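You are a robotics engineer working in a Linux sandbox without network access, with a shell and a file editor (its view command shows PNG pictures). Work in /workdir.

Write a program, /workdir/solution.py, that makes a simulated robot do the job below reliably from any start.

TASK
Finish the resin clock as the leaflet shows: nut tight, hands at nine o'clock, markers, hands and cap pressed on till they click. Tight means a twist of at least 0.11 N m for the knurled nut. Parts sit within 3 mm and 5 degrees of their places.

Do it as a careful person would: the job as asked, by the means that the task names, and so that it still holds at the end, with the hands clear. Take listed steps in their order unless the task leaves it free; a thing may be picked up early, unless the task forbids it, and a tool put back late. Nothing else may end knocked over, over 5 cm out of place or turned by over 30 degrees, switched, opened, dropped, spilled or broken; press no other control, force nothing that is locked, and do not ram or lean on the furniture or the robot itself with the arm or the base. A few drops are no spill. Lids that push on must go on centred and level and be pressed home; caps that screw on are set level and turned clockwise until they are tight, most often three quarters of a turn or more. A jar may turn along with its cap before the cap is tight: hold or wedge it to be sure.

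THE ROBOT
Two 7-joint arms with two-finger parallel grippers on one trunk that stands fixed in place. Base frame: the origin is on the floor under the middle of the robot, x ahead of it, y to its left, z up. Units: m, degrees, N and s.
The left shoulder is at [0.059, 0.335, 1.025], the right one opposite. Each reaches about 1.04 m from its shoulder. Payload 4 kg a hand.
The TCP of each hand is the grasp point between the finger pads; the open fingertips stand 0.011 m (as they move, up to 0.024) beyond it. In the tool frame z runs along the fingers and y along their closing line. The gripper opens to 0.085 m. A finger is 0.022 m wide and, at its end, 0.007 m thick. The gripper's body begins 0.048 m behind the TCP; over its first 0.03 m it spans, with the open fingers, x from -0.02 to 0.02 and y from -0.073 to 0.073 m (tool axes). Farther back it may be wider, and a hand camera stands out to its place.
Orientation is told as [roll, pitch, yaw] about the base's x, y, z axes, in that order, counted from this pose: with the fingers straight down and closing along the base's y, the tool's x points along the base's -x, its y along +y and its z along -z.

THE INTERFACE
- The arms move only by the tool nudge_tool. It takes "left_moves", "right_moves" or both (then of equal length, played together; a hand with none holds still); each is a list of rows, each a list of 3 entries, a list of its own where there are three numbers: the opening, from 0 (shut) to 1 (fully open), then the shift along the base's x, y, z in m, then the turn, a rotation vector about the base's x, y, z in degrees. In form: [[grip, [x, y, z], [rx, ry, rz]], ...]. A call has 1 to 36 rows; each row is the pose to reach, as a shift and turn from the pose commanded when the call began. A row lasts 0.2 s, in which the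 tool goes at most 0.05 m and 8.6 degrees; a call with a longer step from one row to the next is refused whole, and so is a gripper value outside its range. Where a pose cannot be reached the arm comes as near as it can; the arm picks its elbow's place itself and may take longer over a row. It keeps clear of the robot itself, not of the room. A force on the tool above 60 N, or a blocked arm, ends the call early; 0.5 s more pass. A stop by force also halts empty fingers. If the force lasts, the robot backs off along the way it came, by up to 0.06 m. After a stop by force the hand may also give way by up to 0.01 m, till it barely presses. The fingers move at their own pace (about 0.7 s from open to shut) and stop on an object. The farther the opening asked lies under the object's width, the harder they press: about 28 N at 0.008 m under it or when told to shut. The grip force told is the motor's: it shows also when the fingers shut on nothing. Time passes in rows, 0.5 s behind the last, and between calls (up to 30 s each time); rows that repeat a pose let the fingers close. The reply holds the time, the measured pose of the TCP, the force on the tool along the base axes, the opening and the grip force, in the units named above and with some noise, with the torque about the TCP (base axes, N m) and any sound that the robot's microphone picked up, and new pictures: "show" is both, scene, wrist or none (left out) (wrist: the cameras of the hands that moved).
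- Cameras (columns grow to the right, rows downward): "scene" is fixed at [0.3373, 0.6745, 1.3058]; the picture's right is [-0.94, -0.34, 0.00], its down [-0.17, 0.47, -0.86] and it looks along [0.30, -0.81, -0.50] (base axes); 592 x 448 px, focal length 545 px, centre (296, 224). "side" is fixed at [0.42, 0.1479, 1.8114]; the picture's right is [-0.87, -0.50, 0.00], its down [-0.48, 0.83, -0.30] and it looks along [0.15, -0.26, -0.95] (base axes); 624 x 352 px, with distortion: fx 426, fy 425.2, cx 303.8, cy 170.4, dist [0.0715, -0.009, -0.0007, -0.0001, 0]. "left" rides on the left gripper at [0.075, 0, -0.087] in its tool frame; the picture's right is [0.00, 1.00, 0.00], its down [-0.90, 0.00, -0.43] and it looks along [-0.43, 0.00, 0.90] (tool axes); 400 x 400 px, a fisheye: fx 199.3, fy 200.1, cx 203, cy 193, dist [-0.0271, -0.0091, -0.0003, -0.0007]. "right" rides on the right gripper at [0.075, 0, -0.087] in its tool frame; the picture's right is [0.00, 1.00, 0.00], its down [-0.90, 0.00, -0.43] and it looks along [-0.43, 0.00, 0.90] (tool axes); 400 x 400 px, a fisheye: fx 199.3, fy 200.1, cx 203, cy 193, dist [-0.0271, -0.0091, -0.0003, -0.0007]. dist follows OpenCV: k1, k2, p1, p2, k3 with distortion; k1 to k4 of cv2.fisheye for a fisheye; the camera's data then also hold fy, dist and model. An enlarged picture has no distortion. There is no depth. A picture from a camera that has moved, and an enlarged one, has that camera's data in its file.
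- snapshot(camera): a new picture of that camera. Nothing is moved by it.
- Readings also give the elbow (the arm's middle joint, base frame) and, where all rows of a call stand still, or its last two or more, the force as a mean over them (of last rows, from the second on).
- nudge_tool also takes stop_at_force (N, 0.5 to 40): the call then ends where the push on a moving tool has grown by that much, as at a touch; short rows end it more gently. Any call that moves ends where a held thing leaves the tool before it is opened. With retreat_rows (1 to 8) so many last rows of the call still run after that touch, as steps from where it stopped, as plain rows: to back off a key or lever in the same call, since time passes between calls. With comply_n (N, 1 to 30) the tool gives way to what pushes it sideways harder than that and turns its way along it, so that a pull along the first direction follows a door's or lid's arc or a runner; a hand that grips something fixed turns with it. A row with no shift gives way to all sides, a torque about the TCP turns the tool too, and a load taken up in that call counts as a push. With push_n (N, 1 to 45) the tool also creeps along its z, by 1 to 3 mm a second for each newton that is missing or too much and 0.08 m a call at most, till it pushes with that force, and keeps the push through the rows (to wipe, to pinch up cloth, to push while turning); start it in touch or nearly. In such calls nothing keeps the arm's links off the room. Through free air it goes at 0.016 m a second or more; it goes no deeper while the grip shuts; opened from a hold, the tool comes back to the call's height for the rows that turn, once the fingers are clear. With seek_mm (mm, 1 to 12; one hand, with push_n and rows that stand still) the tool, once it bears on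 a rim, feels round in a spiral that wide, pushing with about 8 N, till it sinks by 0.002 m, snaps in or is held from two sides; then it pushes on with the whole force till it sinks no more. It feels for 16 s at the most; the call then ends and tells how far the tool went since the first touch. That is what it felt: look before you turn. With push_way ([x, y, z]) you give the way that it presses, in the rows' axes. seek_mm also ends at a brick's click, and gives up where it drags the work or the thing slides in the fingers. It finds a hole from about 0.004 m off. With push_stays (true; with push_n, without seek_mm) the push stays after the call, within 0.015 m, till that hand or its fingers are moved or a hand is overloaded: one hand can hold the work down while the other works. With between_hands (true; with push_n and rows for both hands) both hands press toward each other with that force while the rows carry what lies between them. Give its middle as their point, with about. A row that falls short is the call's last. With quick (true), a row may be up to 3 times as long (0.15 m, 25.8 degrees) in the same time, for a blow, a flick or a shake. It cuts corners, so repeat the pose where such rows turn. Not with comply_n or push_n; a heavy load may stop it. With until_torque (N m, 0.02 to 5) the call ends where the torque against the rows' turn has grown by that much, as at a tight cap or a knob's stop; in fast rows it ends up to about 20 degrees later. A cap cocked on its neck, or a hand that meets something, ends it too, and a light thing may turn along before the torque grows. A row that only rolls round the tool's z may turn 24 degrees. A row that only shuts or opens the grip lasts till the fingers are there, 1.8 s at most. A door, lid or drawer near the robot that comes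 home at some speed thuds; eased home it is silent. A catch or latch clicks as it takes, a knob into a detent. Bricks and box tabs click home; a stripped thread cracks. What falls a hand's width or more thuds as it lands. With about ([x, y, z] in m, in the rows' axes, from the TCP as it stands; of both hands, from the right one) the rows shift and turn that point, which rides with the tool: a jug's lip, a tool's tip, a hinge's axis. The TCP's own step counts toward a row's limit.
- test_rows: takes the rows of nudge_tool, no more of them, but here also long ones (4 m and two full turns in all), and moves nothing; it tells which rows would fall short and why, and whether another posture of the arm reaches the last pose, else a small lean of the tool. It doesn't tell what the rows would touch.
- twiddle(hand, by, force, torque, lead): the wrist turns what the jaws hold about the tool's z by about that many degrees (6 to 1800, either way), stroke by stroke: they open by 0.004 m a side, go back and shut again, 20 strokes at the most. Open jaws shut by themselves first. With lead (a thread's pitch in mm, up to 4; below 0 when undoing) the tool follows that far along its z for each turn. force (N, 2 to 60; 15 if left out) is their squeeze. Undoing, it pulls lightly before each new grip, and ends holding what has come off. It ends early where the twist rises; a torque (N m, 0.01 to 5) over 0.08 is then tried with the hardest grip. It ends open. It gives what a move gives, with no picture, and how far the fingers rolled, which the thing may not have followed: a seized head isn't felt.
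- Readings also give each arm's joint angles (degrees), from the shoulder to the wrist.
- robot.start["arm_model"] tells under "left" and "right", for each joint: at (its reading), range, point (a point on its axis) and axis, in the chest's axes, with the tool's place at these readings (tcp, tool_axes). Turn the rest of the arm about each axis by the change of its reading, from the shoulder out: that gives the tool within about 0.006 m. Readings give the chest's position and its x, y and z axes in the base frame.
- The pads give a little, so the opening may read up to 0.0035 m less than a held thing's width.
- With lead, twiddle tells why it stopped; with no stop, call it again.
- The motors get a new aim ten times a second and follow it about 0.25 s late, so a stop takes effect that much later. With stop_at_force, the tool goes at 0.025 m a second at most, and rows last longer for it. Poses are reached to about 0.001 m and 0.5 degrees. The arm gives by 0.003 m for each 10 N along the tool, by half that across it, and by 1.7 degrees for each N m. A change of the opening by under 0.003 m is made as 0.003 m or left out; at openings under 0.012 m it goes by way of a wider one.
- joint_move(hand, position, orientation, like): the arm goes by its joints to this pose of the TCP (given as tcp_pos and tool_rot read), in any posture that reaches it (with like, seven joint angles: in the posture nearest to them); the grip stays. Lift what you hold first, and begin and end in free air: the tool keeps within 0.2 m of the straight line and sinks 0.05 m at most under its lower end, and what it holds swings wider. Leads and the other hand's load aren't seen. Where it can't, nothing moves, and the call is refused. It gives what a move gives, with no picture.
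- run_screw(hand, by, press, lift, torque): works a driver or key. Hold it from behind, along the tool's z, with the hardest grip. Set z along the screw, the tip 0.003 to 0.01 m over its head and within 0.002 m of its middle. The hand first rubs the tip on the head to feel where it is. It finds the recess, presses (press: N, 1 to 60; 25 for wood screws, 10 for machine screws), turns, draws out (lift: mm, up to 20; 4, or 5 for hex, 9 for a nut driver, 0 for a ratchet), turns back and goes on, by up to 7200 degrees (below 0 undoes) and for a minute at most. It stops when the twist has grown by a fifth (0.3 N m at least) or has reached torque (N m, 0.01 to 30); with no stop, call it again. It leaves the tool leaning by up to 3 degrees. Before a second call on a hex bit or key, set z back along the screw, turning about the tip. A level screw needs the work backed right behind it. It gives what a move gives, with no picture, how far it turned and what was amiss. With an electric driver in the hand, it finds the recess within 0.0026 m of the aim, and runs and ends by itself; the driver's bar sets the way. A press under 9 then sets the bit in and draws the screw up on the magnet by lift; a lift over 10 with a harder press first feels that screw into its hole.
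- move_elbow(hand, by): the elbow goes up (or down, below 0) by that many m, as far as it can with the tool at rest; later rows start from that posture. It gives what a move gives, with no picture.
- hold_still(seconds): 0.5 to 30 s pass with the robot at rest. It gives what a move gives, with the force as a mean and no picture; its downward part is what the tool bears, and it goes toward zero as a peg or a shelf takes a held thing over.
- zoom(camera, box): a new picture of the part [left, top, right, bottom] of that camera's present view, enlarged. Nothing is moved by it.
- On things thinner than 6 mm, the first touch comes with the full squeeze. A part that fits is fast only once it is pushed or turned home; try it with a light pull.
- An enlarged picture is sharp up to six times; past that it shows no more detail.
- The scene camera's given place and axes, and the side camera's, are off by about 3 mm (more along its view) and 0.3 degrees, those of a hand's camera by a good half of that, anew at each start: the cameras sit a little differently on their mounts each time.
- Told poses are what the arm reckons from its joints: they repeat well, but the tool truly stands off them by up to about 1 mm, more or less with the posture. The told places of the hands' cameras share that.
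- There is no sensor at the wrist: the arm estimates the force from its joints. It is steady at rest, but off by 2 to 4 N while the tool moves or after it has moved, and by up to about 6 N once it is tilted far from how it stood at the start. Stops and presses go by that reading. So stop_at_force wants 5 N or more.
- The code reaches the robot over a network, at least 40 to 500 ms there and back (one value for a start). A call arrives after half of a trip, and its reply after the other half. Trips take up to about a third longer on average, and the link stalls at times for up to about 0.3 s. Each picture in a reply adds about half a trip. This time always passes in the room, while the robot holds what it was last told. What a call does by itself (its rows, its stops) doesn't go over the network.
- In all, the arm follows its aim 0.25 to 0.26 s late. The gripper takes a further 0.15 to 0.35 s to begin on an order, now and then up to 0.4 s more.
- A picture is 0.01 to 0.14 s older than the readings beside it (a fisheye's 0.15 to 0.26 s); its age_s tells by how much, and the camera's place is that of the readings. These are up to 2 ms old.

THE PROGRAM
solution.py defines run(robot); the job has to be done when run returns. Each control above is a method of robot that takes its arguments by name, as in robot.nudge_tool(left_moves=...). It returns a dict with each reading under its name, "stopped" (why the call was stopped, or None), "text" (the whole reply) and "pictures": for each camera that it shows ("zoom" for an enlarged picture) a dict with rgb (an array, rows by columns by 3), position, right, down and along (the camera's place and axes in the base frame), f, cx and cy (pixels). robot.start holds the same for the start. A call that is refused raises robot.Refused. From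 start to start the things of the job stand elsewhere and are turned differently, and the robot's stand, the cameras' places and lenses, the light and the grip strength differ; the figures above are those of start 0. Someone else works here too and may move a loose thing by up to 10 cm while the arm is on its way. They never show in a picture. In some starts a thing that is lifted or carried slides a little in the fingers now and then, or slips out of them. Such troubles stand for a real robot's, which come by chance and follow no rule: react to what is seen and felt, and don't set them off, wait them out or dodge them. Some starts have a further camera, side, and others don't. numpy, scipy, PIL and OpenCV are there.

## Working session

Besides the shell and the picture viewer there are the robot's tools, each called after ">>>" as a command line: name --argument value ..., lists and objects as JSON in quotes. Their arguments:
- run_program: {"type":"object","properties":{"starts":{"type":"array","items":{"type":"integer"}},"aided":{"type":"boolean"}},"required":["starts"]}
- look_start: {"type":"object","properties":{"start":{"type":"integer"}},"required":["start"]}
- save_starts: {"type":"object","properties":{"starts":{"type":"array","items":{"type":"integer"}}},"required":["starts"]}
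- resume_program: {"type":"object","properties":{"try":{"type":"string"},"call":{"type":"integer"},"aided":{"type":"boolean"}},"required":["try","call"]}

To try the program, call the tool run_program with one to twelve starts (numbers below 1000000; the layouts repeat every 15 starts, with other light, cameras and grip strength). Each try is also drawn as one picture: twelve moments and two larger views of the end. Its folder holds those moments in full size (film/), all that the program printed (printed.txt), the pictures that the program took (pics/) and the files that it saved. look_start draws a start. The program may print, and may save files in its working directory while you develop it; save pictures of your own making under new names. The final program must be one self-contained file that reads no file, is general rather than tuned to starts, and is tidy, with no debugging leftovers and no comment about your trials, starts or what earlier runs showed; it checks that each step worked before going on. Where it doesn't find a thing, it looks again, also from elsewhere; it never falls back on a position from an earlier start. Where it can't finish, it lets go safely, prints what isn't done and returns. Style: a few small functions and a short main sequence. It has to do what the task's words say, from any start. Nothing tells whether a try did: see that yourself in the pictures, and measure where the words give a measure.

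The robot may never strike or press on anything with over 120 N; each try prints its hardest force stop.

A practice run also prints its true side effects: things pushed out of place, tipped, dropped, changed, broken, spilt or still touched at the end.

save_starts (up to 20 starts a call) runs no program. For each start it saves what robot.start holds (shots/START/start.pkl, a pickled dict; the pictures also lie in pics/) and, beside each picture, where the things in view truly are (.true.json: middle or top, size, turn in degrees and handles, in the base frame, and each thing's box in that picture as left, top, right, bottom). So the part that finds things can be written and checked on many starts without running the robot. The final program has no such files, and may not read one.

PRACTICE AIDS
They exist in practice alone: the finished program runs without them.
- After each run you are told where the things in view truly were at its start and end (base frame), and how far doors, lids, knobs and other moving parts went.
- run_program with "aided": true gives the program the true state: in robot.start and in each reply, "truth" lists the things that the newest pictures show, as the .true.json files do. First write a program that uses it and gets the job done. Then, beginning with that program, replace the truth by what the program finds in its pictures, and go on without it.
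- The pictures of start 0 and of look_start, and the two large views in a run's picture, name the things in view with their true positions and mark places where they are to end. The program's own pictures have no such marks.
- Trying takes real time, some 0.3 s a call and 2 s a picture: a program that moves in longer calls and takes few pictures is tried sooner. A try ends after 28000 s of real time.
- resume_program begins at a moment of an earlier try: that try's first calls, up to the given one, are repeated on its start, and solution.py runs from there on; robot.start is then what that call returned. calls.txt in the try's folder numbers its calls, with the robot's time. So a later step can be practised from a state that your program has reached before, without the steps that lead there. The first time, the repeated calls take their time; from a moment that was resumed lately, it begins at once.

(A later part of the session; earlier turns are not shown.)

```bash
cd /workdir && cat src/d_bench.py src/e_plan.py
```

```text
# ---------------------------------------------------------------- what is known about the bench

KIT = {'brass marker': 4, 'white marker': 8, 'centre disc': 1, 'washer': 1, 'nut': 1,
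       'hour hand': 1, 'minute hand': 1, 'cap': 1}
LOOKALIKES = {'white': ('white marker', 'centre disc', 'washer'), 'brass': ('brass marker', 'washer', 'nut', 'cap'),
              'red': ('hour hand', 'minute hand')}
TILES = [(x, side * y) for side in (1, -1)
         for x, y in ((-0.14, 0.1), (0.05, 0.1), (0.05, 0.28), (-0.14, 0.28), (-0.14, 0.46), (0.05, 0.46))]


class Bench:
    """The two arms, the fixtures, and the parts that are loose or fitted."""

    def __init__(self, robot):
        self.robot = robot
        self.arms = [Arm(robot, 'left'), Arm(robot, 'right')]
        self.dial, self.axes = np.zeros(3), np.eye(3)
        self.board, self.racks, self.stands = None, [], []
        self.loose, self.fitted = [], []
        self.last_seen = None       # where to begin the search for a lost part

    def other(self, arm):
        return self.arms[arm is self.arms[0]]

    def use(self, arm):
        self.other(arm).park()
        return arm

    def arm_for(self, place):
        return self.use(min(self.arms, key=lambda arm: distance(place, arm.shoulder)))

    def on_dial(self, x, y, z=0.0):
        return self.dial + self.axes @ [x, y, z]

    def hole(self, hour):
        return self.on_dial(*np.array(HOLES[hour][:3]) * MM)

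    def grounds(self, points, margin=0.0):
        """For each kind of ground: its height, and which of the points lie over it."""
        def over(bar, shape):
            return (abs((points - bar[0]) @ bar[1])[..., :2] < np.array(shape.blade[1]) * MM + margin).all(-1)

        board = self.dial[2] - DIAL
        return {'table': (board + TABLE, distance(points, self.dial) >= 0),
                'board': (board, over(self.board, SHAPES['board'])),
                'rack': (board + RACK, sum(over(rack, SHAPES['rack']) for rack in self.racks) > 0),
                'dial': (board + DIAL, distance(points, self.dial) < 0.13 + margin)}

    def height(self, points):
        return np.max([np.broadcast_to(over, points.shape[:-1]) * level for level, over in self.grounds(points).values()], 0)

    def levels(self, place):
        """The grounds on which a part near this place may rest."""
        heights = self.height(place + np.vstack([np.zeros(3), arc(2, 0, 2 * np.pi) * 14 * MM]))
        return {name: level for name, (level, _) in self.grounds(place).items() if level in heights}

    def obstacles(self, place, floor, without=None):
        """Points on everything around the place that stands higher than `floor`."""
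        ground = np.vstack([level_grid(place, span, step).reshape(-1, 3) for span, step in ((0.05, 2 * MM), (0.2, 12 * MM))])
        ground[:, 2] = self.height(ground)
        shaft = self.dial + np.outer(np.arange(0, 36, 3) * MM, UP)
        back = self.board[0] + self.board[1][:, 0] * SHAPES['board'].blade[1][0] * MM
        leaflet = [back + self.board[1] @ [0.45 * (z - TABLE), y, z]
                   for z in np.arange(0.05, 0.3, 0.02) for y in np.arange(-0.5, 0.5, 0.02)]
        parts = [part.skin() for part in self.loose + self.fitted + self.stands if part is not without]
        points = np.vstack([ground, shaft, leaflet, *parts])
        return points[(points[:, 2] > floor + MM) & (distance(points, place) < 0.2)]

    def count(self, kind):
        return sum(part.kind == kind for part in self.fitted)

    def missing(self):
        return [kind for kind in KIT if self.count(kind) + sum(part.kind == kind for part in self.loose) < KIT[kind]]

    def explains(self, place):
        return distance(place, self.dial) < 10 * MM or any(
            min(distance(part.skin(), place).min() + 2 * MM, distance(part.middle, place) - part.radius) < 4 * MM
            or part.shape.blade and distance(part.skin(), place).min() < 10 * MM for part in self.loose + self.fitted)


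def rough_dial(bench):
    """A first fix on the dial, from the opening pictures or else from new ones."""
    arm = bench.use(bench.arms[1])
    looks = (arm.look_from([-0.1, 0, 0.4], np.array([0.7, y, BENCH]), 0.3) for y in (-0.1, 0.2, -0.4))
    sea = sea_middle(chain(bench.robot.start['pictures'].values(), looks))
    if sea is None:
        raise Setback('the dial was not found')
    bench.dial, bench.axes = fit_dial([arm.look_from([-0.08, 0, 0.33], sea, 0.2)], sea)[1:]


def calibrate(arm, dial):
    """Finds the camera's true place on the hand from the fingertips, seen against the dial."""
    arm.perch(dial + [-0.02, 0.03 * arm.side, 0.19])
    pictures = []
    for opening, sides in ((85 * MM, (-1, 1)), (50 * MM, (-1, 1)), (16 * MM, (0,))):
        arm.grip(opening)
        arm.call(arm.robot.hold_still, seconds=0.5)
        pictures += [(arm.look(arm.pos + arm.rot @ [0, side * opening / 2, 12 * MM], 22 * MM), arm.width) for side in sides]
    arm.mount_error = mount_error(pictures)
    arm.grip(FULL_OPENING)


def tile_views(bench, tiles, radius):
    for x, y in tiles:
        middle = bench.on_dial(x, y, -14 * MM)
        arm = bench.use(bench.arms[y < 0])
        arm.opening = FULL_OPENING
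        yield dict(arm.look_from([-0.02, 0, 0.314], middle, radius + 5 * MM), middle=middle, radius=radius)


def survey(bench):
    """Finds the dial, the board, the racks and all parts."""
    for arm in bench.arms:
        arm.unwind()
        arm.park()
    rough_dial(bench)
    views = []
    for arm in bench.arms[::-1]:
        bench.use(arm).cruise = bench.dial[2] + 80 * MM
        calibrate(arm, bench.dial)
        views += [arm.look_from(offset, bench.dial, 0.15) for offset in ([-0.04, 0, 0.3], [-0.05, 0.14 * arm.side, 0.28])]
    bench.dial, bench.axes = fit_dial(views, sea_middle(views))[1:]
    spots = [(arm, bench.on_dial(-0.04, 0.04 * arm.side)) for arm in bench.arms]
    bench.dial[2] = np.mean([press(bench.use(arm), spot, 0, 8) for arm, spot in spots])

    views = list(tile_views(bench, TILES, 0.11))
    pos = search(SHAPES['board'], views, bench.dial - UP * DIAL, bench.axes, 60 * MM, 3 * MM)[1]
    bench.board = refine(SHAPES['board'], views, pos, bench.axes, (5, 5, 0.01, 0.01, 0.01, 2), (4, 3, 2, 1.5))[1:]
    grid = level_grid(bench.board[0] + UP * RACK, 0.45, 2 * MM)
    grounds = bench.grounds(grid, -8 * MM)
    bench.racks = find_racks(views, grid, grounds['board'][1] & (distance(grid, bench.dial) > 0.145))
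    take_stock(bench, views, 0.11, False)


def inspect(bench, place, colours):
    """Looks at a place from two sides and notes the part that lies there."""
    arm = bench.arm_for(place)
    arm.opening = FULL_OPENING
    place = at_height(place, bench.height(place) + 8 * MM)
    eyes = [at_height(place + bench.axes[:, 1] * side * 0.12, bench.dial[2] + 0.19) for side in (1, -1)]
    eyes.sort(key=lambda eye: distance(eye, arm.pos))
    views = [arm.look_from(eye - place, place, 0.09 if 'red' in colours else 0.036) for eye in eyes]
    kinds = {kind for colour in colours for kind in LOOKALIKES[colour] if bench.count(kind) < KIT[kind]}
    part = identify(views, place, sorted(kinds), bench.levels(place))
    if part and not bench.explains(part.middle):
        bench.loose.append(part)


def take_stock(bench, views, least_strength, dial_too):
    """Inspects the patches in the pictures that may be missing parts, until none is missing."""
    for view in views:
        found = blobs(view, view['middle'], view['radius'])
        seen = []
        for strength, colour, place in sorted(found, key=lambda blob: -blob[0])[:14]:
            sight = place - view['position']
            place = place + sight * (bench.height(place) + 8 * MM - place[2]) / sight[2]
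            if (strength > least_strength and set(LOOKALIKES[colour]) & set(bench.missing()) and not bench.explains(place)
                    and (dial_too or distance(place, bench.dial) > 0.135)
                    and all(distance(place, old) > 10 * MM or colour != hue for old, hue in seen)):
                seen.append((place, colour))
                inspect(bench, place, [colour])
        if not bench.missing():
            return


def find(bench, kind):
    """The loose parts of this kind; looks again, ever more widely, if there is none."""
    for radius, least_strength, stagger in ((0.11, 0.11, 0), (0.15, 0.06, 0.04)):
        if not any(part.kind == kind for part in bench.loose):
            start = bench.dial if bench.last_seen is None else bench.last_seen
            tiles = sorted(np.array(TILES) * [1, 1 + 4 * stagger] + [stagger / 2, 0],
                           key=lambda tile: distance(bench.on_dial(*tile), start))
            take_stock(bench, tile_views(bench, tiles, radius), least_strength, True)
    parts = [part for part in bench.loose if part.kind == kind]
    if not parts:
        raise Unfinished('no %s was found' % kind)
    return parts

# ---------------------------------------------------------------- choosing a grasp

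# width: of the part between the pads; merit: a bonus in mm of clearance
Grasp = namedtuple('Grasp', 'pos rot width opening merit')
# How far the lowest corner of the pads, their toe, should stand above each part's seating face
TOE_RISE = {'brass marker': -2.5 * MM, 'white marker': -2.5 * MM, 'centre disc': -3 * MM, 'washer': -3.5 * MM}
TOE_GAP = 1.2 * MM


def pad_pose(point, rot, along, width):
    """The TCP that puts the pads' end edge, `along` from the toe, at the point."""
    return point - rot @ [along - HALF_PAD, 0, tip_length(width)]


def clearance(grasp, points):
    """The gap between the points and the hand, over the whole closing stroke."""
    inner, outer, tip = np.array([grasp.width / 2, grasp.opening / 2, tip_length(grasp.width)]) / MM
    boxes = np.array([[(-11, inner, -48), (11, outer + 7, tip)], [(-11, inner, -48), (11, outer + 16, tip - 17)],
                      [(-20, inner, -85), (20, outer + 40, tip - 35)], [(-20, 0, -85), (20, 73, -48)],
                      [(-54, 0, -170), (98, 50, -85)]])[:, :, None] * MM
    local = (points - grasp.pos) @ grasp.rot
    local[:, 1] = abs(local[:, 1])
    gaps = np.maximum(boxes[:, 0] - local, local - boxes[:, 1])
    return (np.linalg.norm(np.maximum(gaps, 0), axis=2) + np.minimum(gaps.max(2), 0)).min(initial=1)


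def best_grasp(bench, arm, part, grasps, least_gap=1.2 * MM):
    """The reachable grasp with the most room, or None."""
    points = bench.obstacles(part.middle, ground_under(bench, part), part)
    if part.shape.blade:
        points = np.vstack([points, part.skin()[distance(part.skin(), part.pos) > part.radius + MM]])
    best, best_score = None, -np.inf
    for grasp in sorted(grasps, key=lambda grasp: -grasp.merit):
        if grasp.merit + 4 > best_score and arm.reaches(grasp.pos, grasp.rot):
            gap = clearance(grasp, points)
            if gap > least_gap and min(gap / MM, 4) + grasp.merit > best_score:
                best, best_score = grasp, min(gap / MM, 4) + grasp.merit
    return best


def ground_under(bench, part):
    """The height of what the part rests on."""
    top = max(part.pos[2], part.skin()[:, 2].min()) if part.upright else part.skin()[:, 2].min()
    levels = list(bench.levels(part.middle).values())
    return max((level for level in levels if level < top + 4 * MM), default=min(levels))


def rim_grasp(part, facing, lean, rise):
    """Takes an upright part by its rim, with the toe `rise` above its seating face."""
    slope = max(np.sin(np.radians(abs(lean))), 0.01)
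    along = np.clip(min(1.8 * MM, part.height / 4 - min(rise, 0)) / slope, 3 * MM, HALF_PAD)
    rot, width = attitude(facing, lean), 2 * part.radius
    return Grasp(pad_pose(part.pos + UP * (rise + along * slope), rot, along, width), rot, width, width + 10 * MM, 0)


def upright_grasps(bench, arm, part, seat, way):
    """Grasps with which the arm can also set the part on its seat, its blade pointing that way if it has one."""
    rise = max(TOE_RISE.get(part.kind, MM), ground_under(bench, part) + min(TOE_GAP, part.height / 5) - part.pos[2])
    for lean, aside in product(range(15, 46, 3), range(-135, 136, 5)):
        facing = arm.outward(part.pos) + aside
        last_facing = facing + way - bearing(part.rot[:, 0]) if part.shape.blade else arm.outward(seat)
        if part.upright and arm.reaches(seat + UP * 70 * MM, attitude(last_facing, lean)):
            askew = abs(wrap(2 * (facing - bearing(part.rot[:, 0])))) / 2 if part.shape.blade else aside / 4
            yield rim_grasp(part, facing, lean, rise)._replace(merit=-0.1 * lean - 0.05 * abs(askew))


def pin_grasps(arm, part):
    """Grasps of a lying or upturned marker by its pin, which leave its head free."""
    width = 2 * part.shape.cylinders[1][0] * MM
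    if abs(part.axis[2]) < 0.2:
        for side, opening in product((1, -1), (width + 10 * MM, width + 6.5 * MM)):
            rot = attitude(bearing(part.axis * side), 0)
            edge = part.pos - part.axis * 2 * MM - UP * 5.5 * MM
            yield Grasp(pad_pose(edge, rot, HALF_PAD * (1 + side), width), rot, width, opening, side + opening / MM / 4)
    elif part.axis[2] < -0.9:
        for lean, aside in product((0, 5, 10, 15), range(-120, 121, 15)):
            rot = attitude(arm.outward(part.pos) + aside, lean)
            edge = part.pos + UP * (1.5 * MM + part.radius * np.tan(np.radians(lean)))
            yield Grasp(pad_pose(edge, rot, HALF_PAD, width), rot, width, width + 10 * MM, -0.2 * lean - 0.01 * abs(aside))


def rough_grasps(bench, part):
    """Any grasp that will do to move the part; those square to its axis are preferred."""
    toe, skin = ground_under(bench, part) + TOE_GAP, part.skin() - part.middle
    for aside, lean, along, room in product(range(0, 360, 10), (0, 10, 20, 30, 40), (4, 7, 11, 15, 18), (8, 4)):
        rot = attitude(bearing(part.axis) + aside, lean)
        low, high = (skin @ rot[:, 1]).min(), (skin @ rot[:, 1]).max()
        edge = at_height(part.middle + rot[:, 1] * (low + high) / 2, toe + along * MM * rot[2, 0])
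        if edge[2] < max(part.middle[2] - 2.5 * MM, toe + 0.5 * MM):
            askew = min(abs(wrap(2 * aside)) / 2, abs(wrap(2 * aside + 180)) / 2 + 15)
            merit = room / 8 - 0.06 * askew - 0.02 * lean - 0.1 * abs(along - 11)
            yield Grasp(pad_pose(edge, rot, along * MM, high - low), rot, high - low, high - low + room * MM, merit)


def clear_spot(bench, arm, near):
    """A free place on the board that the arm reaches with its fingers straight down."""
    spots = level_grid(at_height(bench.dial, bench.dial[2] - DIAL), 0.42, 10 * MM).reshape(-1, 3)
    ring = spots[:, None] + arc(3, 0, 2 * np.pi) * 30 * MM
    flat = np.ptp(bench.height(np.concatenate([ring, (ring + spots[:, None]) / 2], 1)), axis=1) < MM
    spots = spots[flat & bench.grounds(spots)['board'][1]]
    spots[:, 2] = bench.height(spots)
    taken = np.vstack([bench.dial, *(part.skin()[::4] for part in bench.loose + bench.fitted + bench.stands)])
    room = np.minimum(distance(spots[:, None], taken).min(1), 40 * MM)
    lean = np.array([arm.least_lean(spot + UP * 40 * MM, 0) for spot in spots])
    on_dial = spots[:, 2] > bench.dial[2] - MM
    return spots[np.argmax(room / MM - 3 * lean - 5 * on_dial - 20 * distance(spots, near))]
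```

```bash
cd /workdir && cat src/f_skills.py src/g_run.py
```

```text
# ---------------------------------------------------------------- handling

def check_grip(arm, width):
    if not -3.5 * MM < arm.width - width < 2 * MM:
        raise Setback('the fingers hold %.0f mm instead of %.0f' % (arm.width / MM, width / MM))


def take(arm, part, grasp, any_width=False):
    """From just above the grasp, goes down on the part and shuts the fingers."""
    arm.move(grasp.pos - grasp.rot[:, 2] * 22 * MM, grasp.rot)
    arm.feel(grasp.pos, 8)
    short = (grasp.pos - arm.pos) @ grasp.rot[:, 2]
    if short > 2.5 * MM:
        arm.move(arm.pos - grasp.rot[:, 2] * 22 * MM)
        raise Setback('the fingers met something on their way to the %s' % part.kind)
    arm.grip(0)
    arm.held = part
    if abs(arm.load.axis[1]) < 0.3:
        squared = swing(arm.load.axis, arm.load.axis * [1, 0, 1])
        arm.load = arm.load.moved((arm.load.middle * [1, 0, 1]) - squared @ arm.load.middle, squared)
    check_grip(arm, max(arm.width, 4 * MM) if any_width else grasp.width)


def close_look(arm, part, rot):
    """A picture of the part from just short of it, with the fingers already turned for the grasp."""
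    arm.travel(part.middle - rot @ [5 * MM, 0, 58 * MM], rot)
    skin = part.skin()
    return arm.look(skin.mean(0), np.linalg.norm(skin - skin.mean(0), axis=1).max() * 0.8 + 15 * MM)


def pick(bench, arm, part, grasp, any_width=False):
    """Makes sure that the part is still there, takes it and lifts it."""
    bench.use(arm).opening = grasp.opening
    bench.loose.remove(part)
    bench.last_seen = part.pos
    spin = 0.01 if abs(part.axis[2]) > 0.9 and not part.shape.blade else 5
    found = relocate(part, [close_look(arm, part, grasp.rot)], 7 * MM, (3, 3, 0.2, 0.01, 0.01, spin))
    if not found:
        raise Setback('the %s has moved' % part.kind)
    change = found.rot @ part.rot.T
    take(arm, found, grasp._replace(pos=found.pos + change @ (grasp.pos - part.pos), rot=change @ grasp.rot), any_width)
    if part.upright and part.pos[2] > ground_under(bench, part) + STAND / 2 and 'marker' not in part.kind:
        bench.stands.append(found)
    arm.rise()


def put_down(bench, arm, tip=0):
    """Sets the held part on a free spot, its axis pointing away from the arm, tipped up by so many degrees."""
    spot = clear_spot(bench, arm, arm.pos)
    lean = angle(arm.rot[:, 2], -UP)
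    poses = [attitude(arm.outward(spot) + aside, min(lean + tip, 50)) for aside in range(-120, 121, 10)]
    poses = [rot for rot in poses if arm.reaches(spot + UP * 30 * MM, rot)] or poses[12:13]
    rot = min(poses, key=lambda rot: abs(wrap(bearing(rot @ arm.load.axis) - arm.outward(spot))))
    part = arm.load.moved(np.zeros(3), rot)
    lowest = min(part.skin()[:, 2].min(), -pad_pose(np.zeros(3), rot, 0, arm.width)[2])
    pos = at_height(spot - part.middle, spot[2] - lowest)
    arm.travel(pos + UP * 12 * MM, rot)
    arm.feel(pos - UP * MM, 6)
    arm.release()
    arm.rise()
    bench.last_seen = spot
    inspect(bench, spot, [part.shape.colour or 'brass'])


def lean_for(arm, seat):
    return arm.least_lean(seat + UP * 70 * MM, 15)


def hand_over(bench, giver, seat):
    """Passes a marker that is held by its pin to the other hand, which takes it by its head."""
    taker, across = bench.other(giver), np.array([0, -giver.side, 0])
    lying = abs(giver.load.axis[2]) < 0.5
    axis = unit(across + UP) if lying else across
    meeting = bench.on_dial(-0.07, 0, 0.06 if lying else 0.1)
    second = ([0, 0, -1], [0, 0, 1]) if lying else ([1, 0, 0], [1, 0, 0])
    rot = Rotation.align_vectors([axis, second[0]], [giver.load.axis, second[1]], [np.inf, 1])[0].as_matrix()
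    giver.travel(meeting - rot @ giver.load.pos, rot)
    check_grip(giver, 2 * giver.load.shape.cylinders[1][0] * MM)

    frame = swing(UP, axis)
    grasp = rim_grasp(Part(giver.load.kind, np.zeros(3), np.eye(3)), 0, lean_for(taker, seat), MM)
    rot, taker.opening = frame @ grasp.rot, grasp.opening
    taker.travel(meeting - rot[:, 2] * 0.15, rot)
    taker.move(giver.held.middle - rot @ [5 * MM, 0, 58 * MM], rot)
    part = relocate(giver.held, [taker.look(giver.held.middle, 28 * MM)], 7 * MM, (3, 3, 0.5, 2, 2, 0.01), frame)
    if not part:
        raise Setback('the marker is not in the fingers')
    take(taker, part, grasp._replace(pos=part.pos + frame @ grasp.pos, rot=rot))
    giver.release()
    giver.move(giver.pos - giver.rot[:, 2] * 0.06)
    giver.park()
    check_grip(taker, grasp.width)
    return taker


def fetch(bench, kind, seat_for, way=0):
    """Gets a part of this kind into a hand, ready to be set upright on that arm's seat. Returns the arm."""
    for _ in range(4):
        choices = [(arm, part) for part in find(bench, kind) for arm in bench.arms]
        choices.sort(key=lambda choice: distance(choice[0].shoulder, choice[1].pos))
        for arm, part in choices:
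            grasp = best_grasp(bench, arm, part, upright_grasps(bench, arm, part, seat_for(arm), way))
            if grasp:
                pick(bench, arm, part, grasp)
                return arm
        for arm, part in choices if 'marker' in kind else ():
            grasp = best_grasp(bench, arm, part, pin_grasps(arm, part))
            if grasp:
                pick(bench, arm, part, grasp)
                return hand_over(bench, arm, seat_for(bench.other(arm)))
        rearrange(bench, choices)
    raise Setback('the %s could not be brought into a pose to be taken' % kind)


def rearrange(bench, choices):
    """Moves one of the parts out of a tight spot, or tips it onto its face."""
    for least_gap, (arm, part) in product((1.2 * MM, 0, -1.5 * MM), choices):
        grasp = best_grasp(bench, arm, part, rough_grasps(bench, part), least_gap)
        if grasp:
            pick(bench, arm, part, grasp, any_width=True)
            on_edge = not part.upright and 'marker' not in part.kind and abs(arm.load.axis[1]) < 0.3
            return put_down(bench, arm, 45 if on_edge else 0)
    raise Unfinished('the %s lies where the fingers cannot get at it' % choices[0][1].kind)


# ---------------------------------------------------------------- fitting

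def upright_pose(arm, pos, way):
    """The tool pose that stands the held part upright at `pos`, its blade pointing that way if it has one."""
    lean = np.degrees(np.arctan2(arm.load.axis[0], -arm.load.axis[2]))
    facing = way - bearing(attitude(0, lean) @ arm.load.rot[:, 0]) if arm.load.shape.blade else arm.outward(pos)
    return pos - attitude(facing, lean) @ arm.load.pos, attitude(facing, lean)


def gauge(arm, spot):
    """Touches the held part on the dial, which shows how high it sits in the fingers."""
    part = arm.held
    foot = part.pos + UP * part.shape.cylinders[-1][1] * MM
    arm.move(arm.pos + at_height(spot, foot[2]) - foot)
    arm.feel(arm.pos + UP * (spot[2] - foot[2] - 3 * MM), 6)
    arm.push(6)
    error = spot[2] - arm.held.pos[2] - part.shape.cylinders[-1][1] * MM
    if abs(error) > 7 * MM:
        raise Setback('the %s has slid too far in the fingers' % part.kind)
    arm.held = arm.held.moved(UP * error, np.eye(3))
    arm.move(arm.pos + UP * 4 * MM)


def measure_load(arm, view):
    """Corrects the pose of the held part from a picture of the fingers."""
    part = arm.load.moved(view['tcp'], view['rot'])
    frame = turn(UP, arm.twist(view['tcp'], view['rot']))
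    found = relocate(part, [view], 4 * MM, (2, 0.5, 0.3, 0.01, 2, 5 if part.shape.blade else 0.01), frame)
    if found:
        arm.load = found.moved(-view['tcp'] @ view['rot'], view['rot'].T)


def measure_seat(shape, view, expected):
    pos = search(shape, [view], expected, np.eye(3), 5 * MM, 0.7 * MM)[1]
    match, pos, _ = refine(shape, [view], pos, np.eye(3), (3, 3, 0.1, 0.01, 0.01, 0.01))
    return pos if match > LEAST_MATCH else expected


def mate(arm, seat, way, mouth, entered, pitch):
    """Lowers the held part over the seat, trying round about until it sinks from `mouth` to below `entered`."""
    spots = np.vstack([np.zeros(3), arc(1, 0, 2 * np.pi) * pitch, arc(2, 0, 2 * np.pi) * 2 * pitch])
    width = arm.width
    for spot in spots:
        pos, rot = upright_pose(arm, seat + spot + UP * (mouth + 3 * MM), way)
        arm.move(at_height(arm.pos, max(pos[2], arm.pos[2])))
        arm.move(pos, rot)
        arm.feel(pos + UP * (entered - mouth - 9 * MM), 6)
        arm.push(8)
        check_grip(arm, width)
        if arm.held.pos[2] < seat[2] + entered:
            return at_height(arm.held.pos, seat[2])
    raise Setback('the %s does not go on' % arm.load.kind)


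def press(arm, top, opening, force):
    """Presses on the point with the toes of the pads; returns the height at which they come to rest."""
    rot = attitude(arm.outward(top), arm.least_lean(top + UP * 40 * MM, 12))
    pos = pad_pose(top, rot, 0, opening)
    if distance(arm.pos, pos) > 30 * MM or angle(arm.rot[:, 0], rot[:, 0]) > 30:
        arm.travel(pos + UP * 25 * MM, rot)
    else:
        arm.move(at_height(arm.pos, pos[2] + 22 * MM))
    arm.grip(opening)
    arm.move(pos + UP * 14 * MM, rot)
    arm.feel(pos - UP * 6 * MM, 6)
    arm.push(force)
    height = top[2] + arm.pos[2] - pos[2] + force * 0.02 * MM
    arm.move(arm.pos + UP * 25 * MM)
    return height


def press_home(arm, kind, top, opening):
    """Presses until the part has clicked and stands at its final height."""
    for force in (26, 32, 40):
        excess = press(arm, top, opening, force) - top[2]
        if excess < -3 * MM:
            raise Setback('the %s is not on its seat' % kind)
        if excess < 1.8 * MM and (arm.clicked or force == 40):
            return
    raise Setback('the %s stands %.0f mm too high' % (kind, excess / MM))

# ---------------------------------------------------------------- the steps of the leaflet

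# Height of each part's seating face above the dial once it is fitted
STACK = {'centre disc': 0, 'washer': 5 * MM, 'nut': 7 * MM, 'hour hand': 15.5 * MM, 'minute hand': 23 * MM, 'cap': 30 * MM}
POINTING = {'hour hand': 9, 'minute hand': 12}
SHAFT_TOP = SHAFT[-1][2] * MM
PIN = 8 * MM
NUT_TORQUE = 0.21


def next_hour(bench, kind, arm):
    """The free hole of this marker's kind that suits this arm better than the other."""
    free = [hour for hour in HOLES if (hour % 3 == 0) == (kind == 'brass marker')
            and all(distance(part.pos, bench.hole(hour)) > 10 * MM for part in bench.fitted)]
    return min(free, key=lambda hour: distance(bench.hole(hour), arm.shoulder) ** 8
               - distance(bench.hole(hour), bench.other(arm).shoulder) ** 8)


def set_marker(bench, kind):
    arm = fetch(bench, kind, lambda arm: bench.hole(next_hour(bench, kind, arm)))
    hour = next_hour(bench, kind, arm)
    hole = bench.hole(hour)
    hover = hole - heading(arm.outward(hole)) * 22 * MM + UP * 23 * MM
    arm.travel(*upright_pose(arm, hover, 0))
    view = arm.look((hole + arm.held.middle) / 2, 32 * MM)
    hole = measure_seat(Shape([], [(0, 0, *HOLES[hour][2:])]), view, hole)
    gauge(arm, hole + unit(bench.dial - hole) * 14 * MM)
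    measure_load(arm, view)
    arm.clicked = False
    hole = mate(arm, hole, 0, PIN, PIN - 1.3 * MM, 2.2 * MM)
    arm.push(12)
    marker = Part(kind, hole, np.eye(3))
    arm.release()
    if lean_for(arm, hole) > 32:
        arm = bench.use(bench.other(arm))
        arm.clicked = bench.other(arm).clicked
    press_home(arm, kind, hole + UP * marker.height, 0)
    bench.fitted.append(marker)


def stack_shape(bench):
    """The shaft with the last part that was put on it."""
    below = [(part.radius / MM, STACK[part.kind] / MM, (STACK[part.kind] + part.height) / MM, 0.5)
             for part in bench.fitted if part.kind in STACK][-1:]
    level = below[0][2] if below else 0
    return Shape(below + [(radius, max(bottom, level), top, blunt) for radius, bottom, top, blunt in SHAFT if top > level + 1])


def thread_on(bench, kind):
    """Fetches the part and lowers it over the shaft. Returns the arm, still holding it, and the part as it is to end."""
    way = bearing(bench.hole(POINTING.get(kind, 12)) - bench.dial)
    arm = fetch(bench, kind, lambda arm: bench.dial, way)
    if kind == 'cap':
        spot = (bench.hole(4) + bench.hole(5)) / 4 + bench.dial / 2
        arm.travel(*upright_pose(arm, spot + UP * 15 * MM, way))
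        gauge(arm, spot)
    pos, rot = upright_pose(arm, bench.dial + UP * (SHAFT_TOP + 9 * MM), way)
    arm.travel(pos + turn(UP, arm.twist(pos, rot)) @ [-24 * MM, 26 * MM, 0], rot)
    shaft = measure_seat(stack_shape(bench), arm.look(bench.dial + UP * 15 * MM, 30 * MM), bench.dial)
    measure_load(arm, arm.look(arm.held.skin().mean(0), 50 * MM if kind in POINTING else 30 * MM))
    arm.clicked = False
    entered = SHAFT_TOP - 1.5 * MM if kind == 'cap' else min(STACK[kind] + 11 * MM, SHAFT_TOP - 6 * MM)
    shaft = mate(arm, shaft, way, SHAFT_TOP + (0 if kind == 'cap' else 4 * MM), entered, 1.5 * MM)
    return arm, Part(kind, shaft + UP * STACK[kind], turn(UP, way))


def lay_on(bench, kind):
    arm, part = thread_on(bench, kind)
    arm.release()
    excess = press(arm, part.pos + UP * part.height, 12 * MM, 8) - part.pos[2] - part.height
    if abs(excess) > 1.5 * MM:
        raise Setback('the %s stands %.0f mm off its seat' % (kind, excess / MM))
    bench.fitted.append(part)


def screw_on(bench, kind):
    arm, nut = thread_on(bench, kind)
    arm.release()
    arm.rise()
    arm = bench.arm_for(nut.pos)
    lean = arm.least_lean(nut.pos + UP * 20 * MM, 0)
    rot = attitude(arm.outward(nut.pos), lean)
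    arm.opening = 32 * MM
    started = relocate(nut.moved(UP * 6 * MM, np.eye(3)), [close_look(arm, nut.moved(UP * 20 * MM, np.eye(3)), rot)],
                       4 * MM, (2, 2, 0.3, 0.01, 0.01, 0.01))
    if not started:
        raise Setback('the nut is not on the thread')
    stops = 0
    for rise in (7, 4.5, 4, 4, 4, 4, 4, 4):
        arm.move(pad_pose(at_height(started.pos, nut.pos[2] + (2 if stops else rise) * MM), rot, HALF_PAD, 20 * MM), rot)
        reply = arm.call(arm.robot.twiddle, hand=arm.name, by=120 if stops else 900, force=15, torque=NUT_TORQUE, lead=1.25)
        arm.opening = arm.width
        stops += 'rose' in reply['text']
        if stops == 3:
            break
    excess = press(arm, at_height(started.pos, nut.pos[2] + nut.height), 12 * MM, 8) - nut.pos[2] - nut.height
    if not stops or abs(excess) > 1.5 * MM:
        raise Unfinished('the nut is not tight')
    bench.fitted.append(nut)


def press_on(bench, kind):
    arm, part = thread_on(bench, kind)
    arm.push(14)
    arm.release()
    press_home(arm, kind, part.pos + UP * part.height, 0 if kind == 'cap' else 8 * MM)
    bench.fitted.append(part)


LEAFLET = [('brass marker', set_marker), ('white marker', set_marker), ('centre disc', lay_on), ('washer', lay_on),
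           ('nut', screw_on), ('hour hand', press_on), ('minute hand', press_on), ('cap', press_on)]


def free_hands(bench):
    """Puts down whatever is still held and lifts both hands clear."""
    for arm in bench.arms:
        if arm.load is not None:
            bench.last_seen = arm.held.pos
            if arm.width > 2 * MM and bench.other(arm).load is None:
                arm.rise()
                put_down(bench, bench.use(arm))
            else:
                arm.release()
        arm.rise()


def persevere(bench, kind, step):
    """Repeats a step after setbacks."""
    for attempt in range(8):
        try:
            free_hands(bench)
            return step(bench, kind)
        except (Setback, bench.robot.Refused) as trouble:
            print('%s: %s; trying again' % (kind, trouble))
    raise Unfinished('the %s could not be fitted' % kind)


def run(robot):
    bench = Bench(robot)
    try:
        survey(bench)
        for kind, step in LEAFLET:
            for _ in range(KIT[kind]):
                persevere(bench, kind, step)
        print('The clock is finished.')
    except (Unfinished, Setback, robot.Refused) as trouble:
        print('Stopped: %s. Not fitted: %s.' % (trouble, ', '.join(kind for kind in KIT if bench.count(kind) < KIT[kind])))
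        free_hands(bench)
    for arm in bench.arms:
        arm.park()
```

```bash
cd /workdir && cat dev/debug.py dev/e.py dev/show.py dev/lay.py; ls runs | tail -30
```

```text
# ======== debug layer
import pickle,re,traceback,time as _time
np.set_printoptions(suppress=True,linewidth=200,precision=1,floatmode='fixed')
DBG=dict(t=0,truth=[],views=[],n=0,ids=[])
def log(*a):
    with open('log.txt','a') as f: print('%d/%.0f'%(DBG['n'],DBG['t']),*a,file=f)
class Spy:
    def __init__(s,r): s.r=r;s.start=dict(r.start);s.Refused=r.Refused
    def __getattr__(s,k):
        f=getattr(s.r,k)
        def g(**kw):
            o=f(**kw);DBG['n']+=1;DBG['t']=o.get('t',DBG['t'])
            if o.get('pictures'):
                DBG['truth']=o.get('truth') or []
                for p in o['pictures'].values(): p['truth']=DBG['truth'];p['n']=DBG['n']
            ex=[l for l in o['text'].split('\n') if not re.match(r'(t:|left_|right_|chest|truth|(left|right) joints allow|stops so far)',l) and 'changed by as much' not in l and l.strip()]
            if ex and k!='zoom': log('    ~',k,' | '.join(ex)[:230])
            return o
        return g
def desc(p): return 'None' if p is None else '%s %s%s m%.2f'%(p.kind,p.pos*1000,'U' if p.axis[2]>.9 else 'D' if p.axis[2]<-.9 else 'L%.0f/%.0f'%(bearing(p.axis),90-angle(p.axis,UP)),p.match)+(' yaw%.1f'%bearing(p.rot[:,0]) if p.shape.blade else '')
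def bbox_centre(p):
    if p.kind=='hour hand': return p.pos+p.rot@[0.0225,0,0.0035]
    return p.pos+p.axis*(p.height+p.shape.cylinders[-1][1]*MM)/2
def vs_truth(p,views,place=None):
    T=[t for v in views for t in v.get('truth',[])];c=place if p is None else bbox_centre(p)
    T=[t for t in T if np.linalg.norm(t['centre']-c)<0.025]
    if not T: return 'truth:none'
    t=min(T,key=lambda t:np.linalg.norm(t['centre']-c));e=(c-t['centre'])*1000
    bad=p is None or t['name'].split()[-1]!=p.kind.split()[-1] or t['name'][0]!=p.kind[0] and 'marker' in p.kind or np.linalg.norm(e)>3.5 or ('marker' in p.kind and abs(t['tilt']-angle(p.axis,UP))>20)
    return 'truth:%s err%s tilt%s%s'%(t['name'] if bad else '',e,t['tilt'],' BAD' if bad else '')
def keep(tag,views,**more):
    DBG['views'].append(dict(tag=tag,n=DBG['n'],views=[{k:v for k,v in w.items() if isinstance(k,str) and k!='tones'} for w in views],**{k:(v.kind,v.pos,v.rot) if isinstance(v,Part) else v for k,v in more.items()}))
def hook(name):
    def deco(h):
        f=globals()[name];globals()[name]=lambda *a,**k:h(f,*a,**k)
    return deco
@hook('identify')
def _(f,views,place,kinds,levels):
    p=f(views,place,kinds,levels);log('identify',place[:2]*1000,desc(p),vs_truth(p,views,place));keep('id',views,part=p,place=place,kinds=kinds,levels=levels);return p
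@hook('relocate')
def _(f,part,views,span,leeway,frame=np.eye(3)):
    p=f(part,views,span,leeway,frame);log('  relocate',desc(p),'shift',p and (p.pos-part.pos)*1000,'turn %.1f'%(angle(p.axis,part.axis) if p else 0),vs_truth(p,views,part.middle));keep('re',views,part=p,prior=part,span=span,leeway=leeway,frame=frame);return p
@hook('measure_seat')
def _(f,shape,view,expected):
    p=f(shape,view,expected);log('  seat',p*1000,'shift',(p-expected)*1000,'m%.2f'%refine(shape,[view],p,np.eye(3),(3,3,.1,.01,.01,.01),(0.7,))[0]);keep('seat',[view],shape=tuple(shape),pos=p,prior=expected);return p
@hook('take_stock')
def _(f,bench,views,least,dial_too):
    log('take_stock',least,'missing',bench.missing())
    def gen():
        for v in views: keep('tile',[v]);yield v
    f(bench,gen(),least,dial_too);log('stock done; missing',bench.missing())
@hook('survey')
def _(f,bench):
    f(bench);log('dial',bench.dial*1000,'yaw %.1f'%bearing(bench.axes[:,0]),'board',bench.board[0]*1000,'racks',[(r[0]-bench.dial)[:2]*1000 for r in bench.racks],'mount',[a.mount_error*1000 for a in bench.arms])
@hook('pick')
def _(f,bench,arm,part,grasp,any_width=False):
    log('pick',arm.name,desc(part),'twist %.0f lean %.0f open %.0f'%(arm.twist(grasp.pos,grasp.rot)-arm.outward(grasp.pos),angle(grasp.rot[:,2],-UP),grasp.opening*1000),'rough' if any_width else '');f(bench,arm,part,grasp,any_width)
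@hook('take')
def _(f,arm,part,grasp,any_width=False):
    try: f(arm,part,grasp,any_width)
    finally: log('  take',arm.name,'off',(arm.pos-grasp.pos)@grasp.rot*1000,'w%.1f'%(arm.width*1000),'F',np.array(arm.reading[arm.name+'_contact_force']))
@hook('gauge')
def _(f,arm,spot):
    a=arm.load.pos;f(arm,spot);log('  gauge',arm.rot@(arm.load.pos-a)*1000)
@hook('mate')
def _(f,arm,seat,*a):
    n=DBG['n']
    try: r=f(arm,seat,*a)
    finally: log('  mate tries %.0f at'%((DBG['n']-n)/4),(arm.held.pos-seat)*1000,'lean %.0f'%angle(arm.rot[:,2],-UP))
    return r
@hook('press')
def _(f,arm,top,opening,force):
    h=f(arm,top,opening,force);log('  press',force,'excess %.1f'%((h-top[2])*1000),'clicked' if arm.clicked else '');return h
@hook('put_down')
def _(f,bench,arm,tip=0):
    log('put_down',arm.name,'tip',tip);f(bench,arm,tip)
@hook('free_hands')
def _(f,bench):
    DBG['bench']=bench;f(bench)
def print(*a,**k):
    import builtins
    if 'file' not in k: log('!!',*a)
    else: builtins.print(*a,**k)
_run=run
def run(robot):
    t0=_time.time()
    try: (globals().get('experiment') or _run)(Spy(robot))
    except Exception: log('CRASH',traceback.format_exc())
    finally:
        log('real %.0f s, cpu %.0f'%(_time.time()-t0,_time.process_time()))
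        for e in DBG['views']:
            for v in e['views']: v['rgb']=cv2.imencode('.jpg',v['rgb'][...,::-1],[1,96])[1]
        pickle.dump(DBG['views'],open('views.pkl','wb'))
OUT={}
def resume(robot):
    if not robot.start.get('pictures'): robot.start['pictures']={h:robot.snapshot(camera=h)['pictures'][h] for h in('left','right')}
    return Arm(robot,'left'),Arm(robot,'right')
def st(H,tag,Q):
    OUT[tag]=H.look(Q+UP*0.01,0.025)
    tt=[((np.array(t['centre'])-Q)*1000,t['tilt'],t['yaw']) for t in DBG['truth'] if np.linalg.norm(t['centre']-Q)<0.03]
    log(tag,(H.pos-Q)*1000,'F',np.array(H.reading[H.name+'_contact_force']),'w%.1f'%(H.width*1000),*(tt[0] if tt else ()))
def experiment(robot):
    L,R=resume(robot);H=R;H.opening=0;Q=np.array([0.73,-0.238,0.774])
    st(H,'mated',Q);H.push(12);st(H,'push12',Q);H.release();st(H,'rel',Q)
    top=Q+UP*0.012
    rot = attitude(H.outward(top), 12);pos = pad_pose(top, rot, 0, 0)
    H.move(at_height(H.pos, pos[2] + 22 * MM));st(H,'up',Q);H.grip(0);H.move(pos+UP*0.014,rot);st(H,'over',Q)
    H.feel(pos-UP*0.006,6);st(H,'touch',Q)
    for f in(10,15,20,26): H.push(f);st(H,'p%d'%f,Q)
    H.move(H.pos+UP*0.025);H.grip(0.04);st(H,'end',Q)
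    pickle.dump(OUT,open('out.pkl','wb'))
def experiment(robot):
    L,R=resume(robot);T=robot.start['truth'];yc=[t for t in T if t['name']=='centre disc'][0]['centre'][1]-0.21;C=np.array([0.73,yc,0.774])
    for H in(L,R): H.unwind();H.park();H.cruise=0.854
    F=lambda:np.array(H.reading[H.name+'_contact_force']);Z=np.zeros(3)
    for H in(R,L):
        for hour in(12,3,6,9):
            Q=C+np.array(HOLES[hour][:3])*MM*0.9;need=H.least_lean(Q+UP*0.04,0)
            for lean in sorted({max(need,2),max(need,12),max(need,22)}):
                if lean>42: continue
                o=heading(H.outward(Q));t=np.cross(UP,o);A=np.array([o,t,UP])
                rot=attitude(H.outward(Q),lean);pos=pad_pose(Q,rot,0,0);H.opening=0
                H.travel(pos+UP*0.006,rot);res=[]
                for k in(0,0.3):
                    H.move(pos+UP*0.004,rot);H.play([(Z,Z)]*3);F0=F();H.feel(pos-UP*0.004,6);p0=H.pos
                    H.play([(Z,Z)]*4,push_n=26,push_way=[float(v) for v in unit(-UP-k*o)]);res+=[A@(F()-F0),A@(H.pos-p0)*1000]
                    H.play([(UP*0.012,Z)]*3)
                log(H.name,hour,'lean',lean,'need',need,*res)
        H.park()
import sys,pickle
from PIL import Image, ImageDraw
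f,cols,sz=sys.argv[1],int(sys.argv[2]),int(sys.argv[3])
d=pickle.load(open(f,'rb')); ks=sys.argv[4:] or [k for k in d if isinstance(d[k],dict) and 'rgb' in d[k]]
rows=(len(ks)+cols-1)//cols
W=Image.new('RGB',(cols*sz,rows*sz))
for i,k in enumerate(ks):
    im=Image.fromarray(d[k]['rgb']); s=sz/max(im.size); im=im.resize((int(im.size[0]*s),int(im.size[1]*s)),Image.LANCZOS)
    ImageDraw.Draw(im).text((3,3),str(k),fill=(255,0,255))
    W.paste(im,((i%cols)*sz,(i//cols)*sz))
W.save('/workdir/pics/a.png')
import json,glob,sys
for s in map(int,sys.argv[1:]):
    th={}
    for f in glob.glob(f'/workdir/shots/{s}/pics/*.true.json'):
        for t in json.load(open(f))['things']: th[(t['name'],tuple(t['centre']))]=t
    if not th: print(s,'none');continue
    yc=[k[1][1] for k in th if k[0]=='centre disc'][0]-0.21
    print(s,'yc %.2f'%yc,' '.join('%s(%d,%d,%d %s%s)'%(k[0][0],k[1][0]*1000,round((k[1][1]-yc)*1000),k[1][2]*1000-740,'U' if t['tilt']<20 else 'D' if t['tilt']>160 else 'L',int(t['yaw']) if 20<=t['tilt']<=160 else '') for k,t in sorted(th.items()) if k[0] in('brass marker','white marker','knurled nut')))
005_start3
006_start0
007_start0
008_start0
009_start0
009_start4
009_start8
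009_start9
010_start1
011_start105
012_start106
012_start107
012_start108
012_start110
012_start111
012_start112
012_start114
012_start115
012_start116
012_start118
013_start1
014_start1
015_start1
016_start1
017_start14
017_start6
018_start14
019_start1
020_start1
021_start6
```

```bash
cd /workdir && cat runs/021_start6/log.txt | grep -v '~' | head -60; cat runs/020_start1/log.txt | head -40
```

```text
16/28 right 12 lean 13 need 13 [-10.6   0.5  22.1] [0.8 0.1 0.0] [-2.8 -0.7 19.0] [-0.4  0.1  0.0]
29/45 right 12 lean 22 need 13 [-9.4  0.9 20.8] [ 2.0  0.1 -0.1] [-4.7 -1.1 19.3] [-0.5  0.0 -0.1]
42/62 right 3 lean 2 need 0 [-8.8  0.2 25.0] [ 0.3 -0.0 -0.2] [-0.5  0.7 20.8] [-0.3  0.0  0.0]
55/79 right 3 lean 12 need 0 [-9.7 -0.5 25.8] [-0.0 -0.1 -0.2] [-2.9  0.6 20.0] [-0.5  0.0  0.0]
68/96 right 3 lean 22 need 0 [-10.5   0.3  23.7] [ 1.2 -0.1  0.0] [-3.1  0.3 21.9] [-0.4  0.1 -0.3]
81/114 right 6 lean 2 need 0 [-10.7  -0.1  27.4] [ 0.2 -0.1 -0.2] [-1.7 -0.7 25.2] [-0.2  0.1  0.0]
94/130 right 6 lean 12 need 0 [-12.1  -0.2  26.7] [ 0.2 -0.1 -0.2] [-4.6 -0.1 24.8] [-0.3  0.1  0.0]
107/147 right 6 lean 22 need 0 [-10.3  -1.7  28.9] [ 0.1  0.1 -0.2] [-4.9 -0.2 22.2] [-0.1  0.1 -0.1]
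120/165 right 9 lean 2 need 1 [-7.0  0.2 22.6] [ 0.0  0.0 -0.1] [-1.1 -2.5 19.3] [-0.3  0.0  0.1]
133/182 right 9 lean 12 need 1 [-12.5  -0.4  24.5] [ 1.0 -0.3  0.1] [-1.8  0.3 20.0] [-0.2 -0.0  0.0]
146/199 right 9 lean 22 need 1 [-11.2   1.4  26.0] [ 1.0  0.1 -0.4] [-3.2 -0.2 19.9] [-0.4 -0.1  0.3]
160/223 left 12 lean 41 need 41 [-10.6   0.2  21.1] [ 2.4 -0.1 -0.1] [-1.9  0.9 15.5] [-0.6 -0.0 -0.3]
173/241 left 3 lean 37 need 37 [-13.3  -0.9  25.5] [ 3.0 -0.1 -0.2] [ 0.4  0.1 14.9] [-0.6  0.0 -0.2]
186/258 left 6 lean 11 need 11 [-10.6   1.3  24.0] [ 0.0  0.0 -0.1] [ 0.2 -0.4 19.6] [-0.4 -0.1  0.0]
199/275 left 6 lean 12 need 11 [-10.2   1.3  23.4] [ 0.5  0.2 -0.2] [ 0.0 -0.9 20.1] [-0.4  0.0  0.0]
212/292 left 6 lean 22 need 11 [-11.5   0.0  24.7] [-0.1  0.0 -0.1] [ 1.7 -0.8 15.5] [-0.2 -0.1 -0.1]
225/310 left 9 lean 14 need 14 [-10.2   1.4  23.2] [-0.0 -0.1 -0.2] [-0.0  1.5 20.3] [-0.4 -0.1  0.0]
238/327 left 9 lean 22 need 14 [-11.8   0.2  23.0] [ 0.9 -0.1 -0.1] [-0.0  0.8 19.9] [-0.2  0.1  0.0]
240/332 real 393 s, cpu 2
1/0     ~ snapshot taken
2/0     ~ snapshot taken
3/0 mated [-2.6 -0.6 29.5] F [-2.4 -0.8  7.1] w19.6 [0.0 0.0 8.0] 1 150.0
5/268 push12 [-2.6 -0.6 27.9] F [-4.8 -1.0 11.2] w19.6 [0.0 0.0 6.0] 1 150.0
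7/270 rel [-2.6 -0.5 27.9] F [ 0.2 -0.6  0.2] w28.4 [0.0 0.0 6.0] 1 150.0
9/272 up [-2.4  0.6 52.7] F [1.4 0.4 0.8] w28.4 [0.0 0.0 6.0] 1 150.0
12/274 over [ 5.5  0.0 51.3] F [0.6 0.1 0.6] w0.0 [0.0 0.0 6.0] 1 150.0
14/277 touch [ 6.3  0.8 41.7] F [2.2 0.3 1.3] w0.0 [0.0 0.0 6.0] 2 149.0
16/278 p10 [ 7.2  1.2 41.7] F [ 0.9 -0.4  9.2] w0.0 [1.0 0.0 6.0] 5 149.0
18/280 p15 [ 7.6  1.3 41.5] F [-0.2  0.1 15.1] w0.0 [1.0 0.0 6.0] 7 149.0
20/282 p20 [ 8.4  1.4 41.1] F [-2.2 -0.2 20.3] w0.0 [1.0 0.0 6.0] 9 149.0
22/284 p26 [ 8.8  1.6 40.9] F [-2.2  0.1 24.5] w0.0 [2.0 0.0 6.0] 12 149.0
25/286 end [ 5.7  1.0 45.9] F [1.0 0.5 1.1] w40.0 [0.0 0.0 6.0] 1 150.0
25/286 real 32 s, cpu 1
```

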